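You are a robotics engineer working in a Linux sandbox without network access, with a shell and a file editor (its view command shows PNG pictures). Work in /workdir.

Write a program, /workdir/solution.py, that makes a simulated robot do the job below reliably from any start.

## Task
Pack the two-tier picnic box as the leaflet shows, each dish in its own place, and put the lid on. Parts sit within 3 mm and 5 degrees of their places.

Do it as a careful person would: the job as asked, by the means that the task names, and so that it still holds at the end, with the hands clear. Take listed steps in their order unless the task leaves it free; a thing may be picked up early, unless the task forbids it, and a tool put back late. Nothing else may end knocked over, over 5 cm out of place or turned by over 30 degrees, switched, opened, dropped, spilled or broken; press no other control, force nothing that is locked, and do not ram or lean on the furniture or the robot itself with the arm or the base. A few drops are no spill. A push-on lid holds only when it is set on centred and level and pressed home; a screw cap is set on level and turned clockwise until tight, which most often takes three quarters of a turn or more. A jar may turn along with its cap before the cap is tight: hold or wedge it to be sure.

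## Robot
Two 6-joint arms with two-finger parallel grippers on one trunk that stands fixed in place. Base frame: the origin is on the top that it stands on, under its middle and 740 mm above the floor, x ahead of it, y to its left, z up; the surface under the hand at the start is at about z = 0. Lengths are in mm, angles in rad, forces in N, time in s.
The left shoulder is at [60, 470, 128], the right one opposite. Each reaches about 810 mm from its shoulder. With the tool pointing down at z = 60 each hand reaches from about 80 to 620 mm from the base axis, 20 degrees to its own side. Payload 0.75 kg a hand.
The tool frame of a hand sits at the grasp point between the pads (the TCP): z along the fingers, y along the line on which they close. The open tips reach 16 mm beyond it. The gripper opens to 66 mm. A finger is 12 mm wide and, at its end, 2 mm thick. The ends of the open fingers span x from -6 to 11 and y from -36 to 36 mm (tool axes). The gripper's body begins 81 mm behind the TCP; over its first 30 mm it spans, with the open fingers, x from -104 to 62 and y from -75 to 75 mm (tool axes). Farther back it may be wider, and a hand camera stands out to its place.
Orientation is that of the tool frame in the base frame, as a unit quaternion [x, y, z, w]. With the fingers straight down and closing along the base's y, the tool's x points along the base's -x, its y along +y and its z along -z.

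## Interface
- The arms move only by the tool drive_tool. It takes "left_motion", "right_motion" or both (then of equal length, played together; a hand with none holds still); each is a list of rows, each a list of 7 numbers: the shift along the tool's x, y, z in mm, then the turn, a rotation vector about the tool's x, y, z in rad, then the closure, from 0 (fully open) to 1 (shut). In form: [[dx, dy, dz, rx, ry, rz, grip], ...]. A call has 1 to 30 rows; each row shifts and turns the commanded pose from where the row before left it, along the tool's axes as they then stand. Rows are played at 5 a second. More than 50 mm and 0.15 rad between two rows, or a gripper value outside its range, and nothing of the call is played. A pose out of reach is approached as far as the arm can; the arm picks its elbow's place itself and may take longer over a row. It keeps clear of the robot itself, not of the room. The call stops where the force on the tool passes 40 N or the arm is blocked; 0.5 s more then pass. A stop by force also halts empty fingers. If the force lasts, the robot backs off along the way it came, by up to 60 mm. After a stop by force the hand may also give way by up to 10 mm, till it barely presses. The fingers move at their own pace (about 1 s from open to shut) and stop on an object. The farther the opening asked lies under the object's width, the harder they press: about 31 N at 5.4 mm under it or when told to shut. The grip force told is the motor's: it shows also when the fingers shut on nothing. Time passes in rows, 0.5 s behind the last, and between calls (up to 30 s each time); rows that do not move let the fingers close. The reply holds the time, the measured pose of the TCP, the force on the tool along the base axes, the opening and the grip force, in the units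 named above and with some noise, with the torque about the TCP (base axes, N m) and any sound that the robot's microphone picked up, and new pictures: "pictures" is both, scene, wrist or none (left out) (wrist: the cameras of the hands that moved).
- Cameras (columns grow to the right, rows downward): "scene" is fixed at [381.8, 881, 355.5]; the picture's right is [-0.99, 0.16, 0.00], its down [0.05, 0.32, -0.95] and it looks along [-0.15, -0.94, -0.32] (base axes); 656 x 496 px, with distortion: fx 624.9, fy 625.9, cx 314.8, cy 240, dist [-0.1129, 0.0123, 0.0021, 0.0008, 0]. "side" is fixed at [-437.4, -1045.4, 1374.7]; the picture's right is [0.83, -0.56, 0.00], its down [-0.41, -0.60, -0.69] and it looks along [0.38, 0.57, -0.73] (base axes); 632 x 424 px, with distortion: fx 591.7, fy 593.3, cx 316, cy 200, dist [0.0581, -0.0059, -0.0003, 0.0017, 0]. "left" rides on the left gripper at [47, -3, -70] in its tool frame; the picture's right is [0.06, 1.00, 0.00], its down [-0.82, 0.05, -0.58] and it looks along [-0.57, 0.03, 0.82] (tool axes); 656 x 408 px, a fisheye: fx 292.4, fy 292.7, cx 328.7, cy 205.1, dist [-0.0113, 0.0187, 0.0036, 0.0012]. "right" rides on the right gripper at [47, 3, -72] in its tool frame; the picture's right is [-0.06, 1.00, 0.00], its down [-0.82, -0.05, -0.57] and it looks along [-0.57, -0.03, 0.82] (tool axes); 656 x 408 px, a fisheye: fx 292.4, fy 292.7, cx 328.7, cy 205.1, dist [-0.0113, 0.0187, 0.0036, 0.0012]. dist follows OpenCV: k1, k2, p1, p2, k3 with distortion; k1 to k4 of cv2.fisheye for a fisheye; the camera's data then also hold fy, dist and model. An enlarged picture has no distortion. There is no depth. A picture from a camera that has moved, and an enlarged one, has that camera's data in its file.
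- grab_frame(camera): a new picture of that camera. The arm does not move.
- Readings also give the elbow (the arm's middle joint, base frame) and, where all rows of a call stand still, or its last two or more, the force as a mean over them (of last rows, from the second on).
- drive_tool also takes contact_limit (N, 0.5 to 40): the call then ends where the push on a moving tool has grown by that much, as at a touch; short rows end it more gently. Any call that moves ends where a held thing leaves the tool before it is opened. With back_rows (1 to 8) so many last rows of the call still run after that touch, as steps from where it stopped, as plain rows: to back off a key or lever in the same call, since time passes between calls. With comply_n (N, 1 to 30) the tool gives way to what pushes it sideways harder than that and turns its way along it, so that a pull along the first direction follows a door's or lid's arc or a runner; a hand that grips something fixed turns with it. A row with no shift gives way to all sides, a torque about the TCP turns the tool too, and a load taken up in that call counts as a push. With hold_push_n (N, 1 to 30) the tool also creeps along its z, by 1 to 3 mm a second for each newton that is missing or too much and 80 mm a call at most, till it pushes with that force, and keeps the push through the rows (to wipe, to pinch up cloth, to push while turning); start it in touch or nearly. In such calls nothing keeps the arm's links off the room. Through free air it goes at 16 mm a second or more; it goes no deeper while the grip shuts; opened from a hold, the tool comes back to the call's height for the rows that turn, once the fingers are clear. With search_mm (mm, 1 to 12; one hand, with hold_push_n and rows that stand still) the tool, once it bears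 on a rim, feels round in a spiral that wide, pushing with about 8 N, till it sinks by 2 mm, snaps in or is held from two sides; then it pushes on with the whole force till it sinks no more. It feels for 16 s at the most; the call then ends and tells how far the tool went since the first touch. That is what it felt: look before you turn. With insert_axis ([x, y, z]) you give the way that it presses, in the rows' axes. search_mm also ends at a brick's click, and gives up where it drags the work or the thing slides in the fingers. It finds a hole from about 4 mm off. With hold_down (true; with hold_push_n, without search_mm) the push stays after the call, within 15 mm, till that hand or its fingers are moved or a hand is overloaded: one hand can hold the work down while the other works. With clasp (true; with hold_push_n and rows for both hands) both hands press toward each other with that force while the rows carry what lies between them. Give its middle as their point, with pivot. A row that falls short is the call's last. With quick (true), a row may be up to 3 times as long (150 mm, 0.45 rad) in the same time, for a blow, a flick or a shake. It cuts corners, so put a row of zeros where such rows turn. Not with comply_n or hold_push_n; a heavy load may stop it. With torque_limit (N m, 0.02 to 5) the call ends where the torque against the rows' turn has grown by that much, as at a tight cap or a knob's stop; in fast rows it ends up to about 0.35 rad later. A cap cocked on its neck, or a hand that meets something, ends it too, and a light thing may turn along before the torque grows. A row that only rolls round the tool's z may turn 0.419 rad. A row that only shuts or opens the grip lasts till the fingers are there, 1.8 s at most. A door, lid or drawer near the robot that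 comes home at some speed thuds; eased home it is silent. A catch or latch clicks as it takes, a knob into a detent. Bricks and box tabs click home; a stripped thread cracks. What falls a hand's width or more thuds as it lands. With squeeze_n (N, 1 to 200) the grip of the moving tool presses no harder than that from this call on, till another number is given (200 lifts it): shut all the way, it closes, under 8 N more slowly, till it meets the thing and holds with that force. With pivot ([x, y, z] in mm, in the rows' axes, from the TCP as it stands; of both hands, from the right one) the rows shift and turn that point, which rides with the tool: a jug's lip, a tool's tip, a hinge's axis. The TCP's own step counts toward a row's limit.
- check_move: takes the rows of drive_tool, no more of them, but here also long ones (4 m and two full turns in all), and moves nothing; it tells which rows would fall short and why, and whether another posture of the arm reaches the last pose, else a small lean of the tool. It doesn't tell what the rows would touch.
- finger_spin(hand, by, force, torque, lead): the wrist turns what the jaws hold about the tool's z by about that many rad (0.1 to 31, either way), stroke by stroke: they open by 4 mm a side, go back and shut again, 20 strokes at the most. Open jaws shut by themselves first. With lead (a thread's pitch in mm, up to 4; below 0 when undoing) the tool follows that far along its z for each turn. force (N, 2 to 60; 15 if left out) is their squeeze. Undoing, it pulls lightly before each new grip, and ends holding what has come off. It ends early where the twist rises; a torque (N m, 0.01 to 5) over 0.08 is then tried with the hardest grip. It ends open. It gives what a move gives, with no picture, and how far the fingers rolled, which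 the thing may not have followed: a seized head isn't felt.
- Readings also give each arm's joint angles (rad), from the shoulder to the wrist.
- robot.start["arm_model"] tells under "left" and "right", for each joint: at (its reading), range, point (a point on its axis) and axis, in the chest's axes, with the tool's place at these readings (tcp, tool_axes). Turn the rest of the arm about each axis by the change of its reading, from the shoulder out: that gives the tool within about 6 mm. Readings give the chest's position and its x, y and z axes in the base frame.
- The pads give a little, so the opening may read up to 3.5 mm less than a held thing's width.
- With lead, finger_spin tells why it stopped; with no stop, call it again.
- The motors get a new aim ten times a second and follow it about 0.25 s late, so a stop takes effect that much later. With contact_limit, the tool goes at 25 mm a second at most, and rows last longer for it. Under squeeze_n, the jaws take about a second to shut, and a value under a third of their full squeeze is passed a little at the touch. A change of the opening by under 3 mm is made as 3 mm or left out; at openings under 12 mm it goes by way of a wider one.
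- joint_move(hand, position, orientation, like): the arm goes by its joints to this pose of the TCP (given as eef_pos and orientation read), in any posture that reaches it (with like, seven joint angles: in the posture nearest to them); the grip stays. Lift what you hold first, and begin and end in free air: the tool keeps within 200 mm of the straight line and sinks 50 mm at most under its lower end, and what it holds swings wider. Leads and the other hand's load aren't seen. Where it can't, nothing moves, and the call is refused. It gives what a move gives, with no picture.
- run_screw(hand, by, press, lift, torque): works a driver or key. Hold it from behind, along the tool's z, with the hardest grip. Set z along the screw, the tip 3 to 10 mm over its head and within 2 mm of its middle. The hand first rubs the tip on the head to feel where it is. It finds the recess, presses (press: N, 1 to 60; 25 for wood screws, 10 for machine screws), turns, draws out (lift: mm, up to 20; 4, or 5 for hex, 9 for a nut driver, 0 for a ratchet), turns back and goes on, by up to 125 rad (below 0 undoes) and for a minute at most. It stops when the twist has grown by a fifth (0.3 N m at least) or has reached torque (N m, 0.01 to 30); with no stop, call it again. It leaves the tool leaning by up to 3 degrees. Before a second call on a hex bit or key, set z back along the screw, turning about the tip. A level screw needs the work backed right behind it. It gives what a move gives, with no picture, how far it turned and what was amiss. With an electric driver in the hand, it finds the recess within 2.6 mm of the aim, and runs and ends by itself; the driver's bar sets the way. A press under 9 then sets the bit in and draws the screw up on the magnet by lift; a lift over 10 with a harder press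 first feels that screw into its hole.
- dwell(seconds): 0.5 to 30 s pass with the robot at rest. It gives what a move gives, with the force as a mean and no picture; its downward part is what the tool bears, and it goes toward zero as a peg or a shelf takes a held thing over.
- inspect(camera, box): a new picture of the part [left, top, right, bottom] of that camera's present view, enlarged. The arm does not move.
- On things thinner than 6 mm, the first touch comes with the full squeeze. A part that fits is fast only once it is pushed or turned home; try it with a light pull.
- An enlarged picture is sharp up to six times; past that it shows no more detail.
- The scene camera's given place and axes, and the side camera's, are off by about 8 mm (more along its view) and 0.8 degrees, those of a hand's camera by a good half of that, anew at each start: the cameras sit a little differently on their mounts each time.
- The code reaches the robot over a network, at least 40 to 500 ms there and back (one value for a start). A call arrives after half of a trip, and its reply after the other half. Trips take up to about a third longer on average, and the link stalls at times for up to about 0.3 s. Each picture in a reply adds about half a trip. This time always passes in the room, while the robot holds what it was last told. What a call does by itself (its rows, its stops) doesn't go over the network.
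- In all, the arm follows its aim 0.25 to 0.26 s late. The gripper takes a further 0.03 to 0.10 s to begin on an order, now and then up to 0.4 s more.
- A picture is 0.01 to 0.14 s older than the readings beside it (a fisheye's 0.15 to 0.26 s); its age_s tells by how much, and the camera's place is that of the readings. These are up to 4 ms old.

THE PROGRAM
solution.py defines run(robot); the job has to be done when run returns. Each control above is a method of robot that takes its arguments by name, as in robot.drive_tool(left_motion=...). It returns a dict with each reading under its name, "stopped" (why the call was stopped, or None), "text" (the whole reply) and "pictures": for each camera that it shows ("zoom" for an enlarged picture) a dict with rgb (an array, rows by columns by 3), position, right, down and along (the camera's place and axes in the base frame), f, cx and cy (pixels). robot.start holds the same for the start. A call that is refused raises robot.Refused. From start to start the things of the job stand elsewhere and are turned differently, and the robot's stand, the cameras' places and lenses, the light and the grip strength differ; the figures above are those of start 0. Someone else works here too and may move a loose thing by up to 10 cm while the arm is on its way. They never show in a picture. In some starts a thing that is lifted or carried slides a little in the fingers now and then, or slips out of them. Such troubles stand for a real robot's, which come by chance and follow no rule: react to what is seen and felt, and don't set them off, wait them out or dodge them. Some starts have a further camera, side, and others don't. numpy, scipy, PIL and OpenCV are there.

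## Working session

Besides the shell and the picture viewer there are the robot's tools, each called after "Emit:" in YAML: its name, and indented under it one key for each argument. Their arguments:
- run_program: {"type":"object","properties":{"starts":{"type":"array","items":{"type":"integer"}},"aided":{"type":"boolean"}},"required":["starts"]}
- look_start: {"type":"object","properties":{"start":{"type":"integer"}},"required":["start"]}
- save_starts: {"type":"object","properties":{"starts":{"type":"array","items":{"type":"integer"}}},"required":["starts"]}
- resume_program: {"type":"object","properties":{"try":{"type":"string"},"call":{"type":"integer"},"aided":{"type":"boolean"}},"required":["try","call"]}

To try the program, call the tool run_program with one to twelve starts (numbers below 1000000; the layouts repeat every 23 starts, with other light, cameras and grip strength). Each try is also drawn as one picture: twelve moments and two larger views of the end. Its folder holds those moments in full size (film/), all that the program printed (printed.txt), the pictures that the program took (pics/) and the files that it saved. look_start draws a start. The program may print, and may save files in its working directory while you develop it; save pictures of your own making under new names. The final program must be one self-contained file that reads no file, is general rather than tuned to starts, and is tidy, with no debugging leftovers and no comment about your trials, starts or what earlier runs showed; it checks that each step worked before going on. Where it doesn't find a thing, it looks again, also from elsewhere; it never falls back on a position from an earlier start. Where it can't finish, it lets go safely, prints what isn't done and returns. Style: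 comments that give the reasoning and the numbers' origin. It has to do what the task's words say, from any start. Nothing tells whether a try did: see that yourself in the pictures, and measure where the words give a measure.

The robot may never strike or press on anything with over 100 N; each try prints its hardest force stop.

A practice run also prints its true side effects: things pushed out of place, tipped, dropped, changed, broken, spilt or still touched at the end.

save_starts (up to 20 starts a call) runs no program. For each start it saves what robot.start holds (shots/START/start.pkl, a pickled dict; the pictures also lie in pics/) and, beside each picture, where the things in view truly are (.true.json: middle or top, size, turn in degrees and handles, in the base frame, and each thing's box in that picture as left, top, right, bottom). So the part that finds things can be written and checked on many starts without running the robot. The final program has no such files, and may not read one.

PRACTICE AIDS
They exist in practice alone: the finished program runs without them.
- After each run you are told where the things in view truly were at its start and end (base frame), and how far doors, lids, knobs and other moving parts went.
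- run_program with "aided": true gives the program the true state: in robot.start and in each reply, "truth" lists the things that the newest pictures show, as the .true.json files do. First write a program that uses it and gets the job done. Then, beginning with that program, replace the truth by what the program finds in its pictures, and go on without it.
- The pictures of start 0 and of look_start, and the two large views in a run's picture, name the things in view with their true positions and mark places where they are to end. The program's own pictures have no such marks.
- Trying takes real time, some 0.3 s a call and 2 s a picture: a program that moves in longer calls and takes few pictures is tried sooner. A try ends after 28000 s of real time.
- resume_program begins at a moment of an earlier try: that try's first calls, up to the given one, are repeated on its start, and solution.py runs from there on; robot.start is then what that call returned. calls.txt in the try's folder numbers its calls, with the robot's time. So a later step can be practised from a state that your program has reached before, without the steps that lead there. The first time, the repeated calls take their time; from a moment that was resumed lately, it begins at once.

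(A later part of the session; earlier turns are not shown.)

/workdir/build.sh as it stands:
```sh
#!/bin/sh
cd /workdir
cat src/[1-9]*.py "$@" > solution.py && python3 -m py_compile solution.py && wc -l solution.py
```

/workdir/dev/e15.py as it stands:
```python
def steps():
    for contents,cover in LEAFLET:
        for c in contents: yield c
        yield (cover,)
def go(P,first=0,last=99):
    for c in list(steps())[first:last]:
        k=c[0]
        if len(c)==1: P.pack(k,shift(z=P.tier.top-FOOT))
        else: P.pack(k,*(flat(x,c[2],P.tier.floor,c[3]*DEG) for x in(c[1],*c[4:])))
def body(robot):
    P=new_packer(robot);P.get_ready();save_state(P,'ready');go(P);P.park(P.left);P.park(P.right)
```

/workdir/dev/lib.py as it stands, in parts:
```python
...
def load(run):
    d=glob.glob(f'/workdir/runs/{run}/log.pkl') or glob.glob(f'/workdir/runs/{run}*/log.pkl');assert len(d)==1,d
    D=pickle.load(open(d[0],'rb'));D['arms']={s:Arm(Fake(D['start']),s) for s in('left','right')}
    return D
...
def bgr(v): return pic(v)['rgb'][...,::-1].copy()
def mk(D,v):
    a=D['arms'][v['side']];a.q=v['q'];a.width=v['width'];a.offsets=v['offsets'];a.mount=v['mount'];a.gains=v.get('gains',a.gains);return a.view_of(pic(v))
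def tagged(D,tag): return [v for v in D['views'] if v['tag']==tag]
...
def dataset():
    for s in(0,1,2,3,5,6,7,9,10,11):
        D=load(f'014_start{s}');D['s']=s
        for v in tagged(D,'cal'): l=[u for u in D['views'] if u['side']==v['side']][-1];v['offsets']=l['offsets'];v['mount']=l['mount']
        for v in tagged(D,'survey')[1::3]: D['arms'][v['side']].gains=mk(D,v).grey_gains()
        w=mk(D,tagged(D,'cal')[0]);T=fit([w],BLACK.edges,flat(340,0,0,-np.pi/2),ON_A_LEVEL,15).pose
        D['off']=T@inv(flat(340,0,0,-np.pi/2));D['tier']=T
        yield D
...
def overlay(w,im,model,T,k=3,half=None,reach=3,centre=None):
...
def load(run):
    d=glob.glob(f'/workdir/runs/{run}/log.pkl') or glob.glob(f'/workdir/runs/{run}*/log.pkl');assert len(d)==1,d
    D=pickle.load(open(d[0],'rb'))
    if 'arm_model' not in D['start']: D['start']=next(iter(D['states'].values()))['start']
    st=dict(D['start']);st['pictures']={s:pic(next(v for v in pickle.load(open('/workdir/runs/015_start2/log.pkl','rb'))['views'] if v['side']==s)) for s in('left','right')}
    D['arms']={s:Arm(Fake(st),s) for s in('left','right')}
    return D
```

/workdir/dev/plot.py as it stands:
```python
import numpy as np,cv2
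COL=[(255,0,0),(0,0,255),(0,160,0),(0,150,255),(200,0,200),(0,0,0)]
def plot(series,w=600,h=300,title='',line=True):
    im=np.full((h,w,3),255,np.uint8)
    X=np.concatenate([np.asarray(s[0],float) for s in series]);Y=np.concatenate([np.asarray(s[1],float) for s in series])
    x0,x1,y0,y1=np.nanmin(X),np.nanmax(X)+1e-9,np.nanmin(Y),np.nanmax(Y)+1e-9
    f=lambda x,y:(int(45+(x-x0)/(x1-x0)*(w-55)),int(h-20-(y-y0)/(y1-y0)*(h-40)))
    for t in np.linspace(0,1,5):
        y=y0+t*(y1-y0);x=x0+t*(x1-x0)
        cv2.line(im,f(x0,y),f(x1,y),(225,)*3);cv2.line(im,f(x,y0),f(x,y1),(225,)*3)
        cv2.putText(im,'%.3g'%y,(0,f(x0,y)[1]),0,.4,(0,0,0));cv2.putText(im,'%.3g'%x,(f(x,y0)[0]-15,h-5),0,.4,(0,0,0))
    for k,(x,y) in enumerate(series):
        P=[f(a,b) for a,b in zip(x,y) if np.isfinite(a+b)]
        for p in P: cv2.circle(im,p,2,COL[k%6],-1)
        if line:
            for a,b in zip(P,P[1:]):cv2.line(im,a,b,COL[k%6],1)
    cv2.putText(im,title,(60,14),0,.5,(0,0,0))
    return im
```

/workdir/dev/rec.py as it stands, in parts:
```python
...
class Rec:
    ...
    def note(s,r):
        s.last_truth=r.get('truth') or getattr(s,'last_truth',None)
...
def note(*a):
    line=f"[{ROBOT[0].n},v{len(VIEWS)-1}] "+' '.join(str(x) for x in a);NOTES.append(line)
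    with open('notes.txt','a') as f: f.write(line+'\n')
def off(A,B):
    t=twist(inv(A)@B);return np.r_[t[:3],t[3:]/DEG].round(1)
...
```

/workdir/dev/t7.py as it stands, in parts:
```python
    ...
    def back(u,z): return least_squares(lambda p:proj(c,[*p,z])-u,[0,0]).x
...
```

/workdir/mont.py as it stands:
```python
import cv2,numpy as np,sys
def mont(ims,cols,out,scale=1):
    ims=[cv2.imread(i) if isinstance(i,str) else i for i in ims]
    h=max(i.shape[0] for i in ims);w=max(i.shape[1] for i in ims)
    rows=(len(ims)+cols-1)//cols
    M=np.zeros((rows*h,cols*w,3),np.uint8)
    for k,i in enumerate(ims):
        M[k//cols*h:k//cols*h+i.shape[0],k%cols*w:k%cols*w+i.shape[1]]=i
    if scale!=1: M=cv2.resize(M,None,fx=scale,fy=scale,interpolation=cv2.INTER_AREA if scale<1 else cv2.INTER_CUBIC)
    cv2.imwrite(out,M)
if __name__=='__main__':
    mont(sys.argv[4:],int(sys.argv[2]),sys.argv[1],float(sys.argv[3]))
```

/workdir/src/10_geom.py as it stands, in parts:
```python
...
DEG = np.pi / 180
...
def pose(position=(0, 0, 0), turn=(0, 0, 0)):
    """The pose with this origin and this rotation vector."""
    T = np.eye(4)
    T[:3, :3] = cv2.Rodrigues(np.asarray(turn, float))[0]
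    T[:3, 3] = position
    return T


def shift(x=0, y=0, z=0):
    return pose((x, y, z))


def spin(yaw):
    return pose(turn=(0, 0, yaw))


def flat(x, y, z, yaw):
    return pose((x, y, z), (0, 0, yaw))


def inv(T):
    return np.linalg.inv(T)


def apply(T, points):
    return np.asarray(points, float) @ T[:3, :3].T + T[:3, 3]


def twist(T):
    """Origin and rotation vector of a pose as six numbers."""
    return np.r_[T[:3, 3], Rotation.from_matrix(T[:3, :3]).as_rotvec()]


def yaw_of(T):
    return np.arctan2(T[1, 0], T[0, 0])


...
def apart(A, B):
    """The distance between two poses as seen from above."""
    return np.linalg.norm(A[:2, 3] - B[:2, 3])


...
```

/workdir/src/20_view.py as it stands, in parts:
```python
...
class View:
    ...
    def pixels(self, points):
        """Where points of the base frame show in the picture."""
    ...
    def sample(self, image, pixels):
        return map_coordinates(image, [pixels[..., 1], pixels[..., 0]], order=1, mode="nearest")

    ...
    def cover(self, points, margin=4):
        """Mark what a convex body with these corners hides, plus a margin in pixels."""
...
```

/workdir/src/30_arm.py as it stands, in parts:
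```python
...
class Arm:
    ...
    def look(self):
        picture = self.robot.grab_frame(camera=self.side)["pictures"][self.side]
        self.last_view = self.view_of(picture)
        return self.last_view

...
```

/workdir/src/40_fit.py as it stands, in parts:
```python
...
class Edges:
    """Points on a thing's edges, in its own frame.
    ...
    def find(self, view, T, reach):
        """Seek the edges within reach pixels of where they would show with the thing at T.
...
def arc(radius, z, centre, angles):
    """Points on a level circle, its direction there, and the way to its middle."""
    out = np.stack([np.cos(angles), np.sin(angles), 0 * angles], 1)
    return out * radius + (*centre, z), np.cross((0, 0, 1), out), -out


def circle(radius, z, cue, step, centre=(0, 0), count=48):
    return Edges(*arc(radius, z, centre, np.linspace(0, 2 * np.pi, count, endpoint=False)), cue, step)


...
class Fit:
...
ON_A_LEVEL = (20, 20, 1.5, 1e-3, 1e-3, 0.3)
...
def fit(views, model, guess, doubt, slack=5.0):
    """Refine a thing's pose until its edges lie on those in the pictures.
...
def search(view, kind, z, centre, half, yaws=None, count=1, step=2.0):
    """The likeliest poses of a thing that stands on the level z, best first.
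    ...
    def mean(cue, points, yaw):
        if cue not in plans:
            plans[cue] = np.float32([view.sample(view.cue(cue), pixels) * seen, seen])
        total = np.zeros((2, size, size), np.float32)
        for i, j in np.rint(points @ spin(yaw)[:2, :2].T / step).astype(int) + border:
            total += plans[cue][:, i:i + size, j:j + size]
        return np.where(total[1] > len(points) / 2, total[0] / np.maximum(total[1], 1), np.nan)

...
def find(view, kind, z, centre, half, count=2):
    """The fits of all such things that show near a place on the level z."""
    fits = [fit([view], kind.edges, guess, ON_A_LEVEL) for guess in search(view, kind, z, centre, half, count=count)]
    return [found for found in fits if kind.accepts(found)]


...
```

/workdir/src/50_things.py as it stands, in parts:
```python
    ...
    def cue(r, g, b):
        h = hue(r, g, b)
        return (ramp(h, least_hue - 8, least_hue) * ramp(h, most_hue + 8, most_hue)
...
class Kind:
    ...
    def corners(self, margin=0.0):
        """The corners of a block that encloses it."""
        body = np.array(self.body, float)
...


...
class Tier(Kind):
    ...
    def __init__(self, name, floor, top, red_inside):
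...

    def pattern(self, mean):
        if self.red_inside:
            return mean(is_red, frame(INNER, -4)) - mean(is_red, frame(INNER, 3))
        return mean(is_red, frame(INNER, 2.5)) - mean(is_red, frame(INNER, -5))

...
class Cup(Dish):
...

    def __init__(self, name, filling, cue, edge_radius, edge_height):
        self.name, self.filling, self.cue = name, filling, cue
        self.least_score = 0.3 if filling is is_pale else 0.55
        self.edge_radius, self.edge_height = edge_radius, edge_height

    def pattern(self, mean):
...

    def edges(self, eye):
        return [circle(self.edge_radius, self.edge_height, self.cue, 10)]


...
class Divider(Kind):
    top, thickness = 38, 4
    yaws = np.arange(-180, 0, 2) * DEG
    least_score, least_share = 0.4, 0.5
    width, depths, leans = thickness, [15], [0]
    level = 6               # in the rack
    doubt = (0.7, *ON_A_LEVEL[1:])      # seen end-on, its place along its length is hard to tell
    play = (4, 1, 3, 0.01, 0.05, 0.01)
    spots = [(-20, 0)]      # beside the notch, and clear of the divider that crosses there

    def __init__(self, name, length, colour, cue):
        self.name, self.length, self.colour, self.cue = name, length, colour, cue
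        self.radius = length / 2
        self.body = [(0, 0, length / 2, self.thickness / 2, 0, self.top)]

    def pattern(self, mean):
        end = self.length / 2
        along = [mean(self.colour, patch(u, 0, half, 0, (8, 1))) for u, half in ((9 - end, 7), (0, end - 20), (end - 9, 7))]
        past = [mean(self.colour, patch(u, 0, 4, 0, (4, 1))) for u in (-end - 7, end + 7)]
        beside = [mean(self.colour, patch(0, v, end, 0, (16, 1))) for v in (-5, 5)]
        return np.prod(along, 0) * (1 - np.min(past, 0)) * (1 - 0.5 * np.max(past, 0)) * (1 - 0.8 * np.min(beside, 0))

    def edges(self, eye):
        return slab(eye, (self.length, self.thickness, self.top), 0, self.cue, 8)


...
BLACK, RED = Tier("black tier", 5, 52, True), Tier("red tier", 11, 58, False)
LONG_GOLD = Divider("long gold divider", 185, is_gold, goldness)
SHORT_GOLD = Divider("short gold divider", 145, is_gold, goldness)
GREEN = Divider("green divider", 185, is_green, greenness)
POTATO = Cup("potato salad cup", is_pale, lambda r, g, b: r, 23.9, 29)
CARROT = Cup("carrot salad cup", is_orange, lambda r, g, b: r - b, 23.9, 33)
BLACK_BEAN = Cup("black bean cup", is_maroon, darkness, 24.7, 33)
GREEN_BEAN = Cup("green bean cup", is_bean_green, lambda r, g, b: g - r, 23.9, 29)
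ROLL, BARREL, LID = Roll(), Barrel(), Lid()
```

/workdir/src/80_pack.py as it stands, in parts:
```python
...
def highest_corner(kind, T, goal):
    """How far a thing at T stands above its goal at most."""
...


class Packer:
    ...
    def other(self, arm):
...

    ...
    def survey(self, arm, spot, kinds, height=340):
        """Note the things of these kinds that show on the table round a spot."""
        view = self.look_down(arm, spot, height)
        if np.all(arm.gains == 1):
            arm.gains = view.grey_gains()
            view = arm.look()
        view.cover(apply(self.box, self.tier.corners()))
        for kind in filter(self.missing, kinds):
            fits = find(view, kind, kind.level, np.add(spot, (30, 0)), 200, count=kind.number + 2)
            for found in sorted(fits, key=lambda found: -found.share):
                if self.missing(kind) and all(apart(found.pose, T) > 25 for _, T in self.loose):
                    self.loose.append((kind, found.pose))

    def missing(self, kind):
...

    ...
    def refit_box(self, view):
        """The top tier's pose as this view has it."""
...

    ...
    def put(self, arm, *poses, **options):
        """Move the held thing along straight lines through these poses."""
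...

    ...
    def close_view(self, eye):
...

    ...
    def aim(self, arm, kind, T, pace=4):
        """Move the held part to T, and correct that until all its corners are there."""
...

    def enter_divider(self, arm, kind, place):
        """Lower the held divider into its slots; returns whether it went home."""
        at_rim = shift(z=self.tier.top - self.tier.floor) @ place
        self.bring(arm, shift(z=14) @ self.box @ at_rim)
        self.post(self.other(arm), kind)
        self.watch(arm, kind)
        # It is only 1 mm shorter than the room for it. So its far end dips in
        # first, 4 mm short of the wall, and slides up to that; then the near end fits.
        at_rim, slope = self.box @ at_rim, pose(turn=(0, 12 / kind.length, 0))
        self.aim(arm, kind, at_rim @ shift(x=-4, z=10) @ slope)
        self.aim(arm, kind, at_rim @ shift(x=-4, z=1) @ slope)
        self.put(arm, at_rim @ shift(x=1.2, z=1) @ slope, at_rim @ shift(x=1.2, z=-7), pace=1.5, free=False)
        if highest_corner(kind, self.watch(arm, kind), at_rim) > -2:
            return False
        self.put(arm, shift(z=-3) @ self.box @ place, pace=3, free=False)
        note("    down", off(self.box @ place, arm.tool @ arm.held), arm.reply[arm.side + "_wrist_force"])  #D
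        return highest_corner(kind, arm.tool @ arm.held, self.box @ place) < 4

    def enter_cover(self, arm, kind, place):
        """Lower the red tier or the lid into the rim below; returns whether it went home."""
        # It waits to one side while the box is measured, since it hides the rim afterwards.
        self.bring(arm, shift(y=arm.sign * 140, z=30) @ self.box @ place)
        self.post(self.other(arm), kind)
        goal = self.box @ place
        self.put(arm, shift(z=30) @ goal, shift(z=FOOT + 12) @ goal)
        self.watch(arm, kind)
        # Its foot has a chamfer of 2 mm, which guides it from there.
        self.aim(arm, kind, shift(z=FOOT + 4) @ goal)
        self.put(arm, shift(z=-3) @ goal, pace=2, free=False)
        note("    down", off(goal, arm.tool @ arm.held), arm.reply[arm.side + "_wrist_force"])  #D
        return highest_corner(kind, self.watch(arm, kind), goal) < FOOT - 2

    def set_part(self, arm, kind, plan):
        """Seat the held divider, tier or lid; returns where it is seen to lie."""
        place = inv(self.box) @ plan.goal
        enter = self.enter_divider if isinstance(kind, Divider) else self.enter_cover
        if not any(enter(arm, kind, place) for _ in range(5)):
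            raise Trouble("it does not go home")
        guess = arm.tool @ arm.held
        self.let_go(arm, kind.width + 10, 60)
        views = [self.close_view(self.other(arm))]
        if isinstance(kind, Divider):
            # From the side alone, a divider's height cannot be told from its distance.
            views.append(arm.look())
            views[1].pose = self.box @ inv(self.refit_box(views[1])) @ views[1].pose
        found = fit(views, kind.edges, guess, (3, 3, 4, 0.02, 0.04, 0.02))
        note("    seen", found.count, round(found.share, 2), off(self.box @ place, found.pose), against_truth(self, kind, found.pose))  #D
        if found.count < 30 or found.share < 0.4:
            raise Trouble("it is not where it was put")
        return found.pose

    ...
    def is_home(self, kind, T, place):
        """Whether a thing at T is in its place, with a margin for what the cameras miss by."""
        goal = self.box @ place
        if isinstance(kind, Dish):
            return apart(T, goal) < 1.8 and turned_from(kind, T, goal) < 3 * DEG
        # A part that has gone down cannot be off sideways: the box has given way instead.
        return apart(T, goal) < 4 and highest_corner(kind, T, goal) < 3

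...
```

```bash
cd /workdir; head -20 runs/023_start3/notes.txt | cut -c1-150; echo; grep -v "seen.*cup\|seen.*roll\|seen.*barrel" runs/023_start12/notes.txt | head -70 | cut -c1-190
```

```text
[32,v13] calibrated [338.   -6.7  -1.6] 1.29 12
[58,v26]   seen rice barrel err[ 1.6 -0.3  1.1 -0.3]
[58,v26]   seen rice barrel err[ 1.   0.7  0.9 -0.2]
[58,v26]   seen rice barrel err[ 0.9  0.3  1.  -0. ]
[58,v26]   seen sushi roll err[ 1.6  0.2 -0.5  0. ]
[58,v26]   seen sushi roll err[ 1.5  0.5 -0.6  0. ]
[58,v26]   seen sushi roll err[ 0.4 -0.2 -0.5  0. ]
[58,v26]   seen lid err[0.9 0.5 0.6 0.3]
[58,v26]   seen sushi roll err[ 0.2 -1.1 -0.3  0. ]
[58,v26]   seen short gold divider err[-39.9 -20.6  -1.1  -0.2]
[58,v26]   seen green divider err[-0.1 -2.   0.7  0.1]
[58,v26]   seen potato salad cup err[ 1.2 -0.6 -0.1  0. ]
[58,v26]   seen black bean cup err[ 0.7 -1.2 -0.6  0. ]
[58,v26]   seen green bean cup err[ 1.4 -1.9 -0.3  0. ]
[58,v26]   seen carrot salad cup err[ 0.4  0.3 -0.2  0. ]
[58,v26]   seen red tier err[ 1.5 -1.2 -2.6  0.2]
[58,v26] STATE ready 58
[74,v34]   TROUBLE no long gold divider is to be seen
[90,v42]   TROUBLE no long gold divider is to be seen
[106,v50]   TROUBLE no long gold divider is to be seen

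[32,v13] calibrated [339.2  -1.9  -1.6] 1.27 14
[52,v23]   seen lid err[ 0.5  0.1  0.2 -0.2]
[52,v23]   seen long gold divider err[ 0.3 -0.5  0.3 -0.2]
[52,v23]   seen short gold divider err[-0.1  0.3  0.3  0.1]
[52,v23]   seen green divider err[-0.2 -0.5  0.9 -0.3]
[52,v23]   seen red tier err[-1.   0.1 -2.1 -0.3]
[52,v23] STATE ready 52
[53,v23]   plan long gold divider 0.2 (0, 15, array([53. , 24.5])) 87 90
[55,v24]     sight [(81, 0.98, 'err[ 0.2 -0.4  0.5 -0.4]')]
[57,v24]     at grasp [1.  1.3]
[58,v24]     width 2.9 33.3
[62,v25]     box 141 0.96 [-0.2 -0.4 -0.1 -0.  -0.1 -0.1]
[63,v26]     watch 104 0.88 vs guess [-1.1 -0.4 -0.7  0.3 -0.4  0.1] in box [   1.9    1.1   67.1   -0.7   -0.5 -179.7] err[-0.2 -1.6 -0.   0.2]
[72,v27]     watch 85 0.83 vs guess [-0.4 -0.6 -0.8  0.   0.  -0.2] in box [   0.6    0.8   43.     0.5   -0.7 -180. ] err[ 0.4 -2.3 -1.1 -0.1] tilt 1
[73,v27]     down [-0.5 -1.6  0.   0.2  0.2  0.2] [-0.5, -1.9, 5.1]
[78,v29]     box 71 1.0 [-1.4  0.6  0.2  0.   0.  -0.1]
[78,v29]     seen 185 0.79 [ 4.1 -0.4  1.  -0.8 -0.1  0.2] err[0.  3.2 0.9 0.1]
[78,v29]   result [-4.1  0.4  1.   0.8  0.1  0.2]
[80,v29]   plan long gold divider 0.3 (0, 15, array([53. , 52.8])) 90 90
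[82,v30]     box 70 1.0 [-1.5  0.4  0.2  0.   0.  -0.1]
[82,v30]     sight [(85, 1.0, 'err[ 0.6  2.8 -1.4 -0. ]')]
[87,v30]     at grasp [0.9 0.1]
[88,v30]     width 2.9 33.0
[92,v31]     box 141 0.96 [ 0.6 -0.2  0.1 -0.  -0.1 -0. ]
[93,v32]     watch 96 0.87 vs guess [-4.2 -0.5  1.6  0.1 -0.1  0.1] in box [   4.6    1.3   66.8   -0.2   -0.3 -179.7] err[ 1.1 -2.4 -0.   0.1]
[98,v33]     watch 86 0.88 vs guess [-0.2 -0.7 -0.4 -0.1 -0.1 -0.2] in box [  1.   -0.7  45.8  -0.    0.5 179.8] err[ 1.1 -1.8 -0.  -0.4]
[99,v33]     down [ 1.7 -0.9 28.8 -0.7 -1.7 -0.3] [-6.5, -8.4, 35.4]
[101,v34]     box 135 0.93 [ 1.8 -1.5 -0.   0.  -0.  -0.3]
[102,v35]     watch 92 0.87 vs guess [-0.7 -0.1  0.1  0.1  1.3 -0.1] in box [   1.     1.2   66.2    2.1   -0.6 -179.8] err[ 1.5 -2.5 -0.7 -0.2] tilt 1
[108,v36]     watch 89 0.89 vs guess [-0.5 -0.4 -0.8 -0.1 -0.1 -0.1] in box [   2.3    0.7   44.8    0.8   -0.2 -179.9] err[ 2.1 -2.9 -1.  -0.3] tilt 1
[109,v36]     down [-1.9 -1.8 -0.6  0.1  0.4 -0. ] [0.2, -0.5, 4.3]
[114,v38]     box 72 1.0 [-0.5 -0.1 -0.1 -0.   0.1 -0. ]
[114,v38]     seen 187 0.82 [ 4.5 -0.5  0.7 -0.8 -0.2 -0. ] err[ 0.4  3.3  0.7 -0.4]
[114,v38]   result [-3.   0.1  0.5  0.8  0.2  0.1]
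[114,v38] STATE long gold divider 0 114
[116,v38]   plan short gold divider 1.0 (0, 15, array([ 6.6, 40.3])) 87 0
[118,v39]     sight [(78, 1.0, 'err[ 0.3  0.4  0.2 -0.4]'), (75, 0.96, 'err[ 0.5  5.6 -3.5 -0.4]')]
[125,v39]     at grasp [0.4 0.9]
[126,v39]     width 2.9 32.7
[130,v40]     box 128 0.93 [ 0.2 -0.3 -0.   0.   0.   0.1]
[131,v41]     watch 69 0.88 vs guess [ 0.5 -0.8 -0.5 -0.2  0.  -0.3] in box [ 0.1 -0.6 65.6 -0.2  0.  89.8] err[ 0.4 -0.8 -0.3  0.4]
[135,v42]     watch 53 0.8 vs guess [ 0.1 -0.2  0.1 -0.1 -0.2  0.1] in box [ 1.8  0.5 44.1 -0.2 -0.4 90.5] err[ 0.5 -0.5  0.2  0.2]
[136,v42]     down [ 0.4 -1.4  1.2  0.3 -0.3  0.2] [1.5, 1.0, 5.6]
[141,v44]     box 108 1.0 [ 0.1 -0.4  0.1 -0.1  0.1  0.1]
[141,v44]     seen 128 0.59 [-0.3 -1.   0.3 -0.6  0.7 -0.3] err[ 0.8 -0.9  0.4 -0.7]
[141,v44]   result [-0.3 -1.   0.3 -0.6  0.7 -0.3]
[141,v44] STATE short gold divider 0 141
[143,v44]   plan potato salad cup 2.6 (15, 13, array([ 5. , 30.3])) 60 22
[145,v45]     sight [(46, 0.96, 'err[-0.5 -1.  -0.5  0. ]')]
[149,v45]     at grasp [0.7 0.7]
[150,v45]     width 49.1 3.4
[153,v46]     in hand 28 0.85 [ 2.4  0.1 -2.2 -0.1 -0.8 -0. ] err[ 0.4  0.6 -2.5  0. ]
[153,v46]     box 45 1.0 [-0.2 -0.7  0.2  0.  -0.   0.1]
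[158,v46]     down [-0.6  0.3 -2.9  0.1 -0.   0.1]
[162,v47]     box 73 1.0 [ 0.2  0.3 -0.1  0.   0.  -0.1]
[162,v47]     sight [(47, 0.98, 'err[-1.4 -0.3  0.4  0. ]')]
[162,v47]   result [ 0.7 -2.9  0.3 -0.   0.1  0.1]
[163,v47]   plan potato salad cup 5.8 (15, 10, array([6.5, 5.9])) 23 22
[165,v48]     box 75 1.0 [-0.2  0.2  0.   0.   0.   0.1]
[165,v48]     sight [(46, 0.96, 'err[-1.3 -0.1  0.5  0. ]')]
[167,v48]     at grasp [1.3 0.2]
[168,v48]     width 48.8 3.5
[171,v49]     in hand 28 0.85 [ 2.8  0.3 -3.2 -0.2 -0.6  0. ] err[ 1.6  0.9 -3.   0. ] tilt 1
[171,v49]     box 45 1.0 [-0.1 -0.2 -0.  -0.  -0.   0. ]
[177,v49]     down [ 0.6 -0.9 -3.1 -0.2 -0.1 -0.1]
[181,v50]     box 79 1.0 [ 0.   0.2 -0.1  0.   0.  -0. ]
[181,v50]     sight [(47, 0.98, 'err[-1.3 -0.3  0.4  0. ]')]
[181,v50]   result [ 2.  -1.9  0.3 -0.1  0.1 -0. ]
[182,v50]   plan potato salad cup 6.6 (15, 10, array([6.5, 4.8])) 23 23
[184,v51]     box 73 1.0 [ 0.1  0.1  0.   0.   0.  -0.1]
```

```bash
cd /workdir && cat > dev/t33.py <<'E'
exec(open('dev/lib.py').read())
D=load('023_start3');V=D['views']
for i in range(14,27):
    if V[i]['side']=='right':
        w=mk(D,V[i])
        for k in(LONG_GOLD,SHORT_GOLD):
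            for g in search(w,k,6,(215,0),200,count=3):
                f=fit([w],k.edges,g,ON_A_LEVEL);print(i,k.name,twist(g)[[0,1,5]],f.count,round(f.share,2),twist(f.pose)[[0,1,2,5]])
        if i<22: last=i
first=[i for i in range(14,27) if V[i]['side']=='right'][1]
ims=[cv2.resize(bgr(V[first])[0:260,130:530],None,fx=2,fy=2)]
D=load('023_start12');V=D['views']
for i in(45,46,47):
    v=V[i];w=mk(D,v);t=[t for t in v['truth'] if 'potato' in t['name']][0]
    G=flat(t['centre'][0]-.8,t['centre'][1]-1.9,t['centre'][2]-17,0)
    f=fit([w],POTATO.edges,G,(4,4,.5,.001,.001,.001));ims.append(overlay(w,bgr(v),POTATO.edges,f.pose,k=3,half=(130,87)))
mont(ims,2,'v/a.png',1)
E
python3 dev/t33.py
```

```text
18 long gold divider [163.   -14.    -1.64] 105 0.77 [163.02 -12.61   6.51  -1.66]
18 short gold divider [203.   -18.    -1.68] 97 0.84 [203.08 -16.41   7.98  -1.66]
18 short gold divider [161.   -32.    -1.68] 82 0.71 [161.46 -32.83   6.17  -1.66]
18 short gold divider [165.     4.    -1.68] 83 0.72 [165.01   7.46   6.22  -1.66]
19 short gold divider [161.   -32.    -1.64] 98 0.84 [162.9  -35.59   4.95  -1.66]
20 long gold divider [167.   -12.    -1.64] 135 0.99 [165.64 -12.19   5.42  -1.66]
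20 short gold divider [205.   -18.    -1.68] 82 0.74 [206.17 -16.66   5.85  -1.67]
20 short gold divider [165.     8.    -1.68] 112 0.97 [167.4    5.77   6.07  -1.66]
24 long gold divider [163.   -14.    -1.64] 110 0.81 [163.23 -12.93   5.87  -1.66]
24 short gold divider [203.   -18.    -1.64] 102 0.88 [203.25 -15.7    4.81  -1.66]
24 short gold divider [161.     8.    -1.75] 80 0.69 [164.46   5.15   6.96  -1.68]
```

View /workdir/v/a.png

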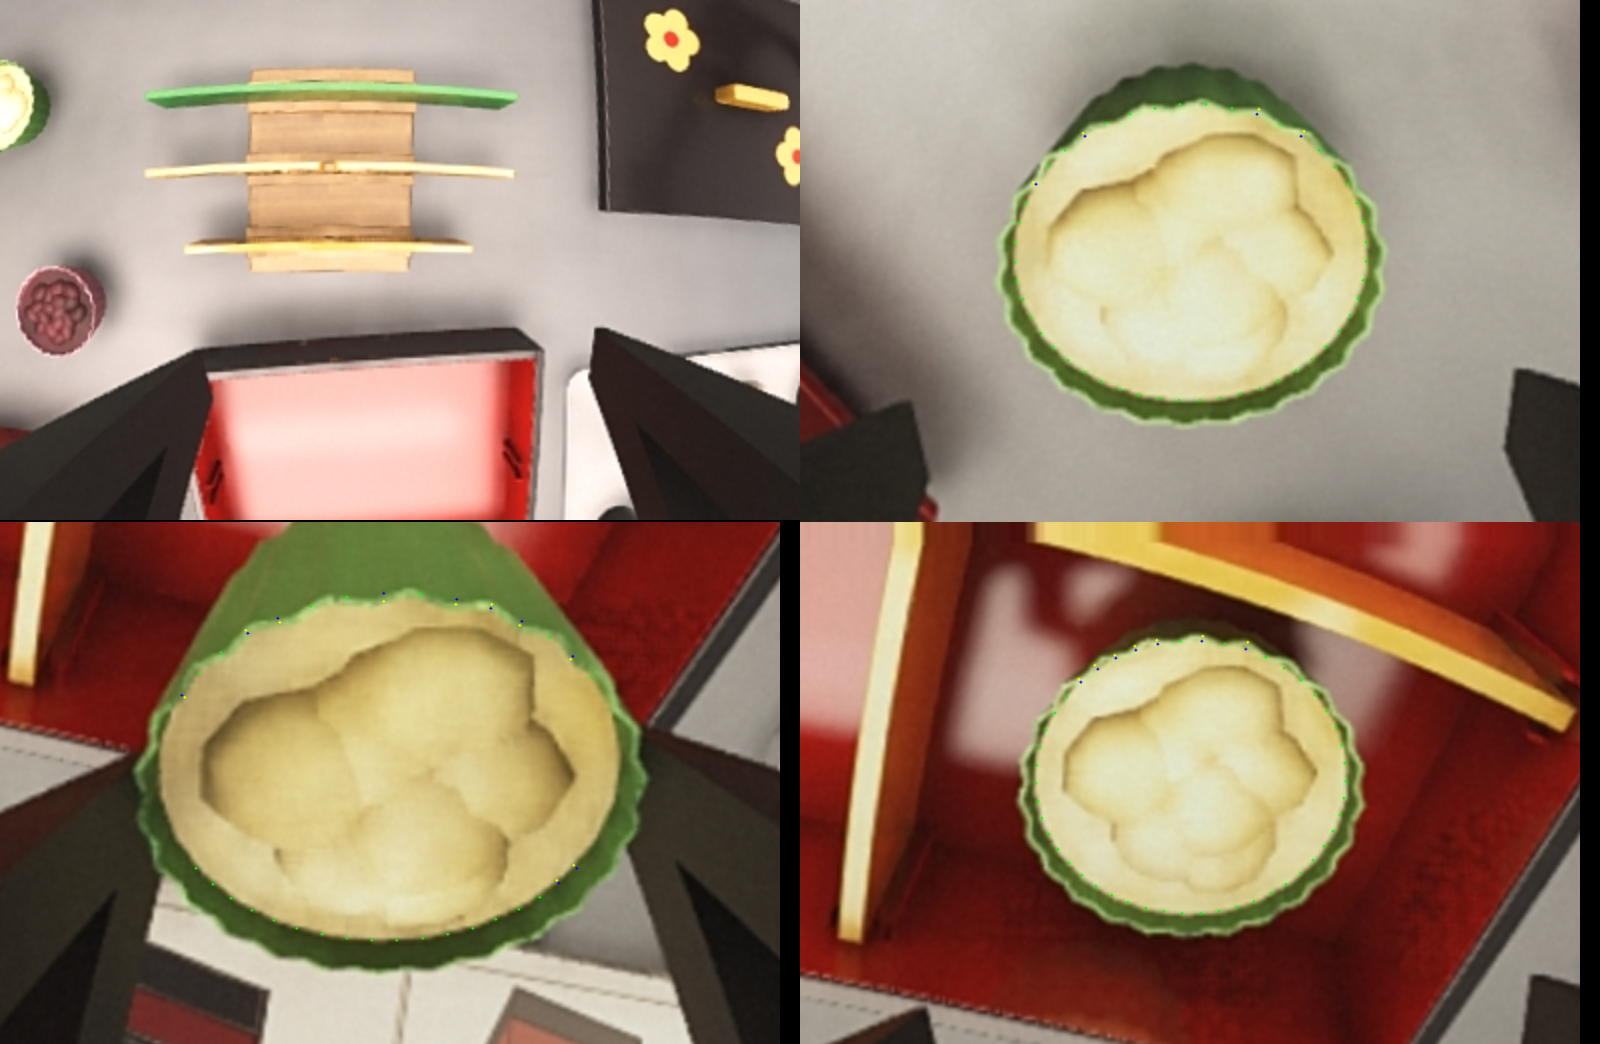

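```bash
cd /workdir && cat > dev/t34.py <<'E'
exec(open('dev/lib.py').read())
D=load('023_start3');V=D['views']
for i in range(14,27): print(i,V[i]['side'],V[i]['pose'][:3,3],V[i]['gains'])
for i in range(14,27):
    if V[i]['side']=='right' and abs(V[i]['pose'][1,3])<30:
        w=mk(D,V[i]);w.cover(apply(V[i]['box'],BLACK.corners()))
        for k in(LONG_GOLD,SHORT_GOLD,GREEN):
            K=k.least_score;k.least_score=0.02
            g=search(w,k,6,(215,0),200,count=2);print(i,k.name,[twist(x)[:2] for x in g]);k.least_score=K
            print('    ',[(f.count,twist(f.pose)[:2]) for f in find(w,k,6,(215,0),200,count=3)])
        c=w.pixels(np.array([(163,y,44) for y in(-90,-60,-30,10,40,70)]));print(w.sample(w.cue(is_gold),c),[w.rgb[int(b+.5),int(a+.5)].round() for a,b in c])
E
python3 dev/t34.py
```

```text
14 left [363.85 287.3  329.72] [1. 1. 1.]
15 left [363.85 287.3  329.72] [0.99 1.   1.02]
16 left [154.2  257.61 331.84] [0.99 1.   1.02]
17 left [244.43 137.13 331.01] [0.99 1.   1.02]
18 right [177.21  -6.94 334.14] [1. 1. 1.]
19 right [177.21  -6.94 334.14] [0.95 1.01 1.05]
20 right [ 130.7  -274.11  340.78] [0.95 1.01 1.05]
21 right [ 284.99 -337.23  338.49] [0.95 1.01 1.05]
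22 right [ 363.39 -255.91  338.38] [0.95 1.01 1.05]
23 right [ 295.36 -468.42  338.73] [0.95 1.01 1.05]
24 right [ 233.94 -137.44  336.7 ] [0.95 1.01 1.05]
25 right [  84.24 -108.02  337.4 ] [0.95 1.01 1.05]
26 right [ 417.54 -373.93  336.53] [0.95 1.01 1.05]
18 long gold divider [array([163., -14.]), array([ 139., -116.])]
     [(105, array([163.02, -12.61]))]
18 short gold divider [array([203., -18.]), array([161., -32.])]
     [(97, array([203.08, -16.41])), (82, array([161.46, -32.83])), (83, array([165.01,   7.46]))]
18 green divider [array([123., -10.]), array([123., -88.])]
     [(135, array([122.81,  -9.49]))]
[0.   0.   0.95 0.72 0.   0.  ] [array([214., 201., 192.], dtype=float32), array([198., 177., 158.], dtype=float32), array([249., 220., 168.], dtype=float32), array([246., 225., 184.], dtype=float32), array([171., 158., 148.], dtype=float32), array([193., 181., 173.], dtype=float32)]
19 long gold divider [array([165., -14.]), array([ 109., -110.])]
     []
19 short gold divider [array([161., -32.]), array([201., -16.])]
     [(98, array([162.9 , -35.59]))]
19 green divider [array([123., -10.]), array([117., -78.])]
     [(135, array([122.8 ,  -9.47]))]
[0.   0.69 1.   1.   0.01 0.  ] [array([208., 207., 207.], dtype=float32), array([193., 184., 170.], dtype=float32), array([237., 224., 181.], dtype=float32), array([235., 229., 198.], dtype=float32), array([166., 164., 159.], dtype=float32), array([187., 187., 185.], dtype=float32)]
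```

```bash
cd /workdir && cat >> dev/lib.py <<'E'
def scores(view,kind,z,centre,half,count=3):
    """dev: search with scores"""
    got=[];orig=kind.pattern
    def pat(mean): r=orig(mean);got.append(np.nan_to_num(r));return r
    kind.pattern=pat;K=kind.least_score;kind.least_score=0.01
    try: G=search(view,kind,z,centre,half,count=count)
    finally: del kind.pattern;kind.least_score=K
    S=np.max(got,0);n=S.shape[0]//2
    return [(round(float(S[int(round((g[0,3]-centre[0])/2))+n,int(round((g[1,3]-centre[1])/2))+n]),2),g) for g in G]
E
cat > dev/t35.py <<'E'
exec(open('dev/lib.py').read())
def go(D,v,truth,offT):
    w=mk(D,v);w.cover(apply(offT@flat(340,0,0,-np.pi/2),BLACK.corners()));out=''
    for k in(LONG_GOLD,SHORT_GOLD,GREEN):
        t=[t for t in truth if t['name']==k.name][0];T=offT@flat(*t['centre'][:2],6,0)
        for s,g in scores(w,k,6,w.pose[:2,3]+(30,0),200):
            f=fit([w],k.edges,g,ON_A_LEVEL);d=apart(g,T)
            if s>.06 or d<10: out+=f" {'T' if d<10 else 'f%d'%d}:{s}/{f.share:.2f}"
        out+=' |'
    print(out)
D=load('023_start3');V=D['views'];tr=V[19]['truth']
for i in(19,20,24,25): go(D,V[i],tr,V[i]['box']@inv(flat(340,0,0,-np.pi/2)))
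for D in dataset():
    for v in tagged(D,'survey'):
        if v['side']=='right' and abs(v['pose'][1,3])<60: go(D,v,v['truth'],D['off'])
E
python3 dev/t35.py
```

```text
 T:0.37/0.88 f111:0.17/0.20 f122:0.17/0.18 | f44:0.5/0.84 T:0.38/0.81 f45:0.26/0.88 | T:0.95/0.99 f71:0.33/0.49 f95:0.17/0.36 |
 f132:0.19/0.42 f107:0.16/0.28 f124:0.11/0.19 | f159:0.16/0.38 f151:0.09/0.32 | f110:0.07/0.35 |
 T:0.72/0.81 f26:0.16/0.24 f24:0.16/0.33 | T:0.8/0.88 f40:0.41/0.69 f46:0.4/0.54 | T:0.32/0.74 |
 f112:0.18/0.21 f125:0.16/0.36 f116:0.12/0.22 | f152:0.18/0.28 f67:0.17/0.48 | T:0.93/0.95 f104:0.11/0.26 |
 T:0.92/0.94 f147:0.29/0.21 f135:0.16/0.17 | f44:0.47/0.91 f45:0.44/0.88 f27:0.37/0.50 | T:1.0/0.90 f137:0.08/0.09 f155:0.07/0.12 |
 T:0.98/0.84 f101:0.23/0.28 f232:0.22/0.12 | f44:0.49/0.77 f43:0.47/0.68 f229:0.23/0.09 | T:1.0/1.00 |
 T:0.41/0.83 f98:0.26/0.10 f123:0.22/0.32 | f43:0.34/0.73 f27:0.31/0.37 f46:0.28/0.57 | T:0.98/0.89 f148:0.09/0.09 f130:0.07/0.15 |
 T:0.84/0.68 f117:0.16/0.20 f116:0.15/0.35 | f44:0.44/0.64 f45:0.4/0.64 f147:0.15/0.22 | T:0.95/1.00 f78:0.21/0.57 f238:0.18/0.07 |
 f96:0.15/0.07 | f63:0.11/0.35 | T:0.95/0.98 |
 f126:0.25/0.16 f74:0.18/0.43 f120:0.14/0.13 | f47:0.25/0.75 f71:0.19/0.24 f106:0.14/0.23 | T:0.98/0.82 f112:0.33/0.15 f132:0.07/0.16 |
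 T:0.85/0.74 f92:0.21/0.35 f25:0.11/0.30 | f43:0.52/0.47 f44:0.47/0.70 f68:0.24/0.31 | T:0.95/1.00 f154:0.26/0.20 f130:0.07/0.04 |
 T:0.8/0.74 f131:0.22/0.33 f97:0.17/0.18 | f45:0.44/0.62 f43:0.41/0.70 f66:0.25/0.34 | T:0.99/1.00 f137:0.22/0.29 |
 T:0.99/1.00 f138:0.27/0.19 f151:0.23/0.38 | f41:0.53/0.85 f47:0.47/0.94 f130:0.28/0.25 | T:0.99/0.96 f98:0.15/0.51 f133:0.07/0.23 |
```

```bash
cd /workdir && ls -d runs/015* runs/016* ; cat > dev/t36.py <<'E'
exec(open('dev/lib.py').read())
K={k.name:k for k in(POTATO,CARROT,BLACK_BEAN,GREEN_BEAN,ROLL,BARREL)}
def samples(runs):
    S=[]
    for r in runs:
        D=load(r);V=D['views'];B=next(v['box'] for v in V if v['tag'] in K and v.get('box') is not None)
        if 'ready' in D.get('states',{}): B=D['states']['ready']['packer']['first_box']
        O=B@inv(flat(340,0,0,-np.pi/2))
        for v in V:
            k=K.get(v['tag'])
            if k is None or v['picture']['f']>300: continue
            c=[O@flat(*t['centre'][:2],t['centre'][2]-(15 if k is BARREL else t['size'][2]/2),(t['yaw']+90)*DEG) for t in v['truth'] if t['name']==k.name]
            if not c: continue
            T=min(c,key=lambda T:apart(T,v['tool']))
            if apart(T,v['tool'])>25: continue
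            typ='hand' if v['held'] is not None else 'box' if apart(T,B)<100 else 'table'
            S.append((k,typ,mk(D,v),T,v))
    return S
def evaluate(S,k,model,label=''):
    out=f'{k.name:18s}{label}'
    for typ in('table','hand','box'):
        E=[]
        for kk,t,w,T,v in S:
            if kk is k and t==typ:
                f=fit([w],model,T,(4,4,6,.001,.001,.05));h=yaw_of(w.tool)+np.pi
                E.append([*(spin(-h)[:3,:3]@(f.pose[:3,3]-T[:3,3])),f.share])
        if E: out+=f' | {typ}{len(E)} {np.mean(E,0).round(1)[:3]} sd{np.std(E,0).round(1)[:3]} {np.mean(E,0)[3]:.2f}'
    print(out)
RUNS=[d.split('/')[-1] for d in sorted(glob.glob('runs/015*'))]+['023_start12']
if __name__=='__main__':
    S=samples(RUNS)
    for k in K.values(): evaluate(S,k,k.edges)
    def cup(cue,R,r,h):
        def m(eye):
            a=np.linspace(0,2*np.pi,48,endpoint=False);p,al,up=arc(r,h,(0,0),a)
            hid=np.hypot(*(p+(eye-p)*(34-h)/(eye[2]-h))[:,:2].T)>R
            p[hid]=arc(R,34,(0,0),a)[0][hid];return [Edges(p,al,up,cue,10)]
        return m
    for k in(POTATO,CARROT,GREEN_BEAN):
        for R,r,h in((25,23.9,29),(25.8,23.9,29),(25,23.9,30.5)): evaluate(S,k,cup(k.cue,R,r,h),str((R,r,h)))
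E
python3 dev/t36.py
```

```text
runs/015_start2
runs/016_start2
potato salad cup   | table2 [-0.6  0.9 -0.2] sd[0.7 0.9 0.1] 0.97 | hand7 [ 0.6  0.3 -2.1] sd[0.4 0.3 0.3] 0.89 | box12 [-1.3  0.4  0.6] sd[0.2 0.1 0.3] 0.94
carrot salad cup   | table1 [ 1.2  1.5 -3. ] sd[0. 0. 0.] 1.00 | hand1 [-2.   0.9 -4.7] sd[0. 0. 0.] 0.81 | box1 [-1.4 -0.3 -1.8] sd[0. 0. 0.] 1.00
black bean cup    
green bean cup    
sushi roll         | table1 [0.1 1.1 2.6] sd[0. 0. 0.] 1.00 | hand1 [0.4 0.4 0.7] sd[0. 0. 0.] 0.67 | box1 [0.2 0.  1.9] sd[0. 0. 0.] 0.92
rice barrel        | table1 [-0.3 -0.4  7.3] sd[0. 0. 0.] 0.72 | hand1 [0.7 0.3 1. ] sd[0. 0. 0.] 0.80 | box1 [-0.7  0.2  5. ] sd[0. 0. 0.] 0.78
potato salad cup  (25, 23.9, 29) | table2 [-0.7  0.9 -0.1] sd[0.6 0.9 0.2] 0.88 | hand7 [-1.8  0.3 -0.4] sd[0.5 0.3 0.5] 0.79 | box12 [-1.3  0.3  0.6] sd[0.2 0.1 0.3] 0.91
potato salad cup  (25.8, 23.9, 29) | table2 [-0.6  0.9 -0.2] sd[0.7 0.9 0.1] 0.97 | hand7 [-0.2  0.3 -1.5] sd[0.4 0.3 0.4] 0.84 | box12 [-1.3  0.4  0.6] sd[0.2 0.1 0.3] 0.94
potato salad cup  (25, 23.9, 30.5) | table2 [-0.6  0.9 -1.7] sd[0.6 0.9 0.2] 0.92 | hand7 [-0.1  0.3 -3.1] sd[0.3 0.3 0.4] 0.82 | box12 [-1.3  0.4 -0.9] sd[0.2 0.1 0.3] 0.93
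carrot salad cup  (25, 23.9, 29) | table1 [1.2 1.5 0.9] sd[0. 0. 0.] 1.00 | hand1 [-2.   0.9 -0.7] sd[0. 0. 0.] 0.84 | box1 [-1.4 -0.3  2. ] sd[0. 0. 0.] 1.00
carrot salad cup  (25.8, 23.9, 29) | table1 [1.2 1.5 0.9] sd[0. 0. 0.] 1.00 | hand1 [-2.   0.9 -0.7] sd[0. 0. 0.] 0.84 | box1 [-1.4 -0.3  2. ] sd[0. 0. 0.] 1.00
carrot salad cup  (25, 23.9, 30.5) | table1 [ 1.2  1.5 -0.5] sd[0. 0. 0.] 1.00 | hand1 [-2.   0.9 -2.2] sd[0. 0. 0.] 0.84 | box1 [-1.4 -0.3  0.6] sd[0. 0. 0.] 1.00
green bean cup    (25, 23.9, 29)
green bean cup    (25.8, 23.9, 29)
green bean cup    (25, 23.9, 30.5)
```

```bash
cd /workdir && python3 - <<'E'
p='src/50_things.py';s=open(p).read()
a=s.index("    def __init__(self, name, filling, cue");b=s.index("    def pattern(self, mean):\n        if self.filling")
s=s[:a]+'''    def __init__(self, name, filling, cue, fill=(23.9, 29)):
        self.name, self.filling, self.cue = name, filling, cue
        self.least_score = 0.3 if filling is is_pale else 0.55
        self.fill = fill    # the radius and the height of the filling's edge

'''+s[b:]
s=s.replace('''        return [circle(self.edge_radius, self.edge_height, self.cue, 10)]
''','''        """The filling's outline: its own edge, or the rim where that hides it."""
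        edges = circle(*self.fill, self.cue, 10)
        at_rim = edges.points + (eye - edges.points) * (self.top - self.fill[1]) / (eye[2] - self.fill[1])
        hidden = np.hypot(at_rim[:, 0], at_rim[:, 1]) > 25.2
        edges.points[hidden] = circle(25.2, self.top, None, None).points[hidden]
        return [edges]
''')
s=s.replace("lambda r, g, b: r, 23.9, 29)","lambda r, g, b: r)").replace("r - b, 23.9, 33)","r - b)").replace("darkness, 24.7, 33)","darkness, (24.7, 33))").replace("g - r, 23.9, 29)","g - r)")
s=s.replace("least_score, least_share = 0.4, 0.5\n    width, depths, leans = thickness","least_score, least_share = 0.25, 0.6\n    width, depths, leans = thickness")
open(p,'w').write(s)
p='src/80_pack.py';s=open(p).read()
s=s.replace('''        for kind in filter(self.missing, kinds):
''','''        for kind in filter(self.missing, kinds):
            if kind is SHORT_GOLD and self.missing(LONG_GOLD):
                continue    # a part of the long divider would pass for it
''').replace("all(apart(found.pose, T) > 25 for _, T in self.loose)","all(apart(found.pose, T) > 30 for _, T in self.loose)")
a=s.index("        self.put(arm, shift(z=-3) @ self.box @ place, pace=3");b=s.index("    def enter_cover")
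s=s[:a]+'''        # If an end rubs, it swings and wedges. Short strokes show that before much force builds up.
        for height in (28, 17, 7, -3):
            self.put(arm, shift(z=height) @ self.box @ place, pace=3, free=False)
            note("    down", off(self.box @ place, arm.tool @ arm.held), arm.reply[arm.side + "_wrist_force"])  #D
            if highest_corner(kind, arm.tool @ arm.held, self.box @ place) > height + 6.5:
                return False
        if kind is SHORT_GOLD:
            # The empty tier is light and has given way to the dividers; it is drawn back.
            self.aim(arm, kind, self.first_box @ place)
        return True

'''+s[b:]
a=s.index("        views = [self.close_view(self.other(arm))]");b=s.index('        note("    seen", found.count')
s=s[:a]+'''        views, doubt = [self.close_view(self.other(arm))], kind.play
        if isinstance(kind, Divider):
            # From the side alone its height cannot be told from its distance, so both
            # cameras look. Lengthwise the walls leave it no choice.
            views.append(arm.look())
            self.box = self.refit_box(views[0])
            views[1].pose = self.box @ inv(self.refit_box(views[1])) @ views[1].pose
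            guess, doubt = self.box @ place, (0.05, 3, 4, 0.02, 0.04, 0.02)
        found = fit(views, kind.edges, guess, doubt)
'''+s[b:]
s=s.replace("return apart(T, goal) < 1.8 and","return apart(T, goal) < 2.6 and")
open(p,'w').write(s)
E
./build.sh dev/rec.py dev/e15.py
```

```text
1586 solution.py
```

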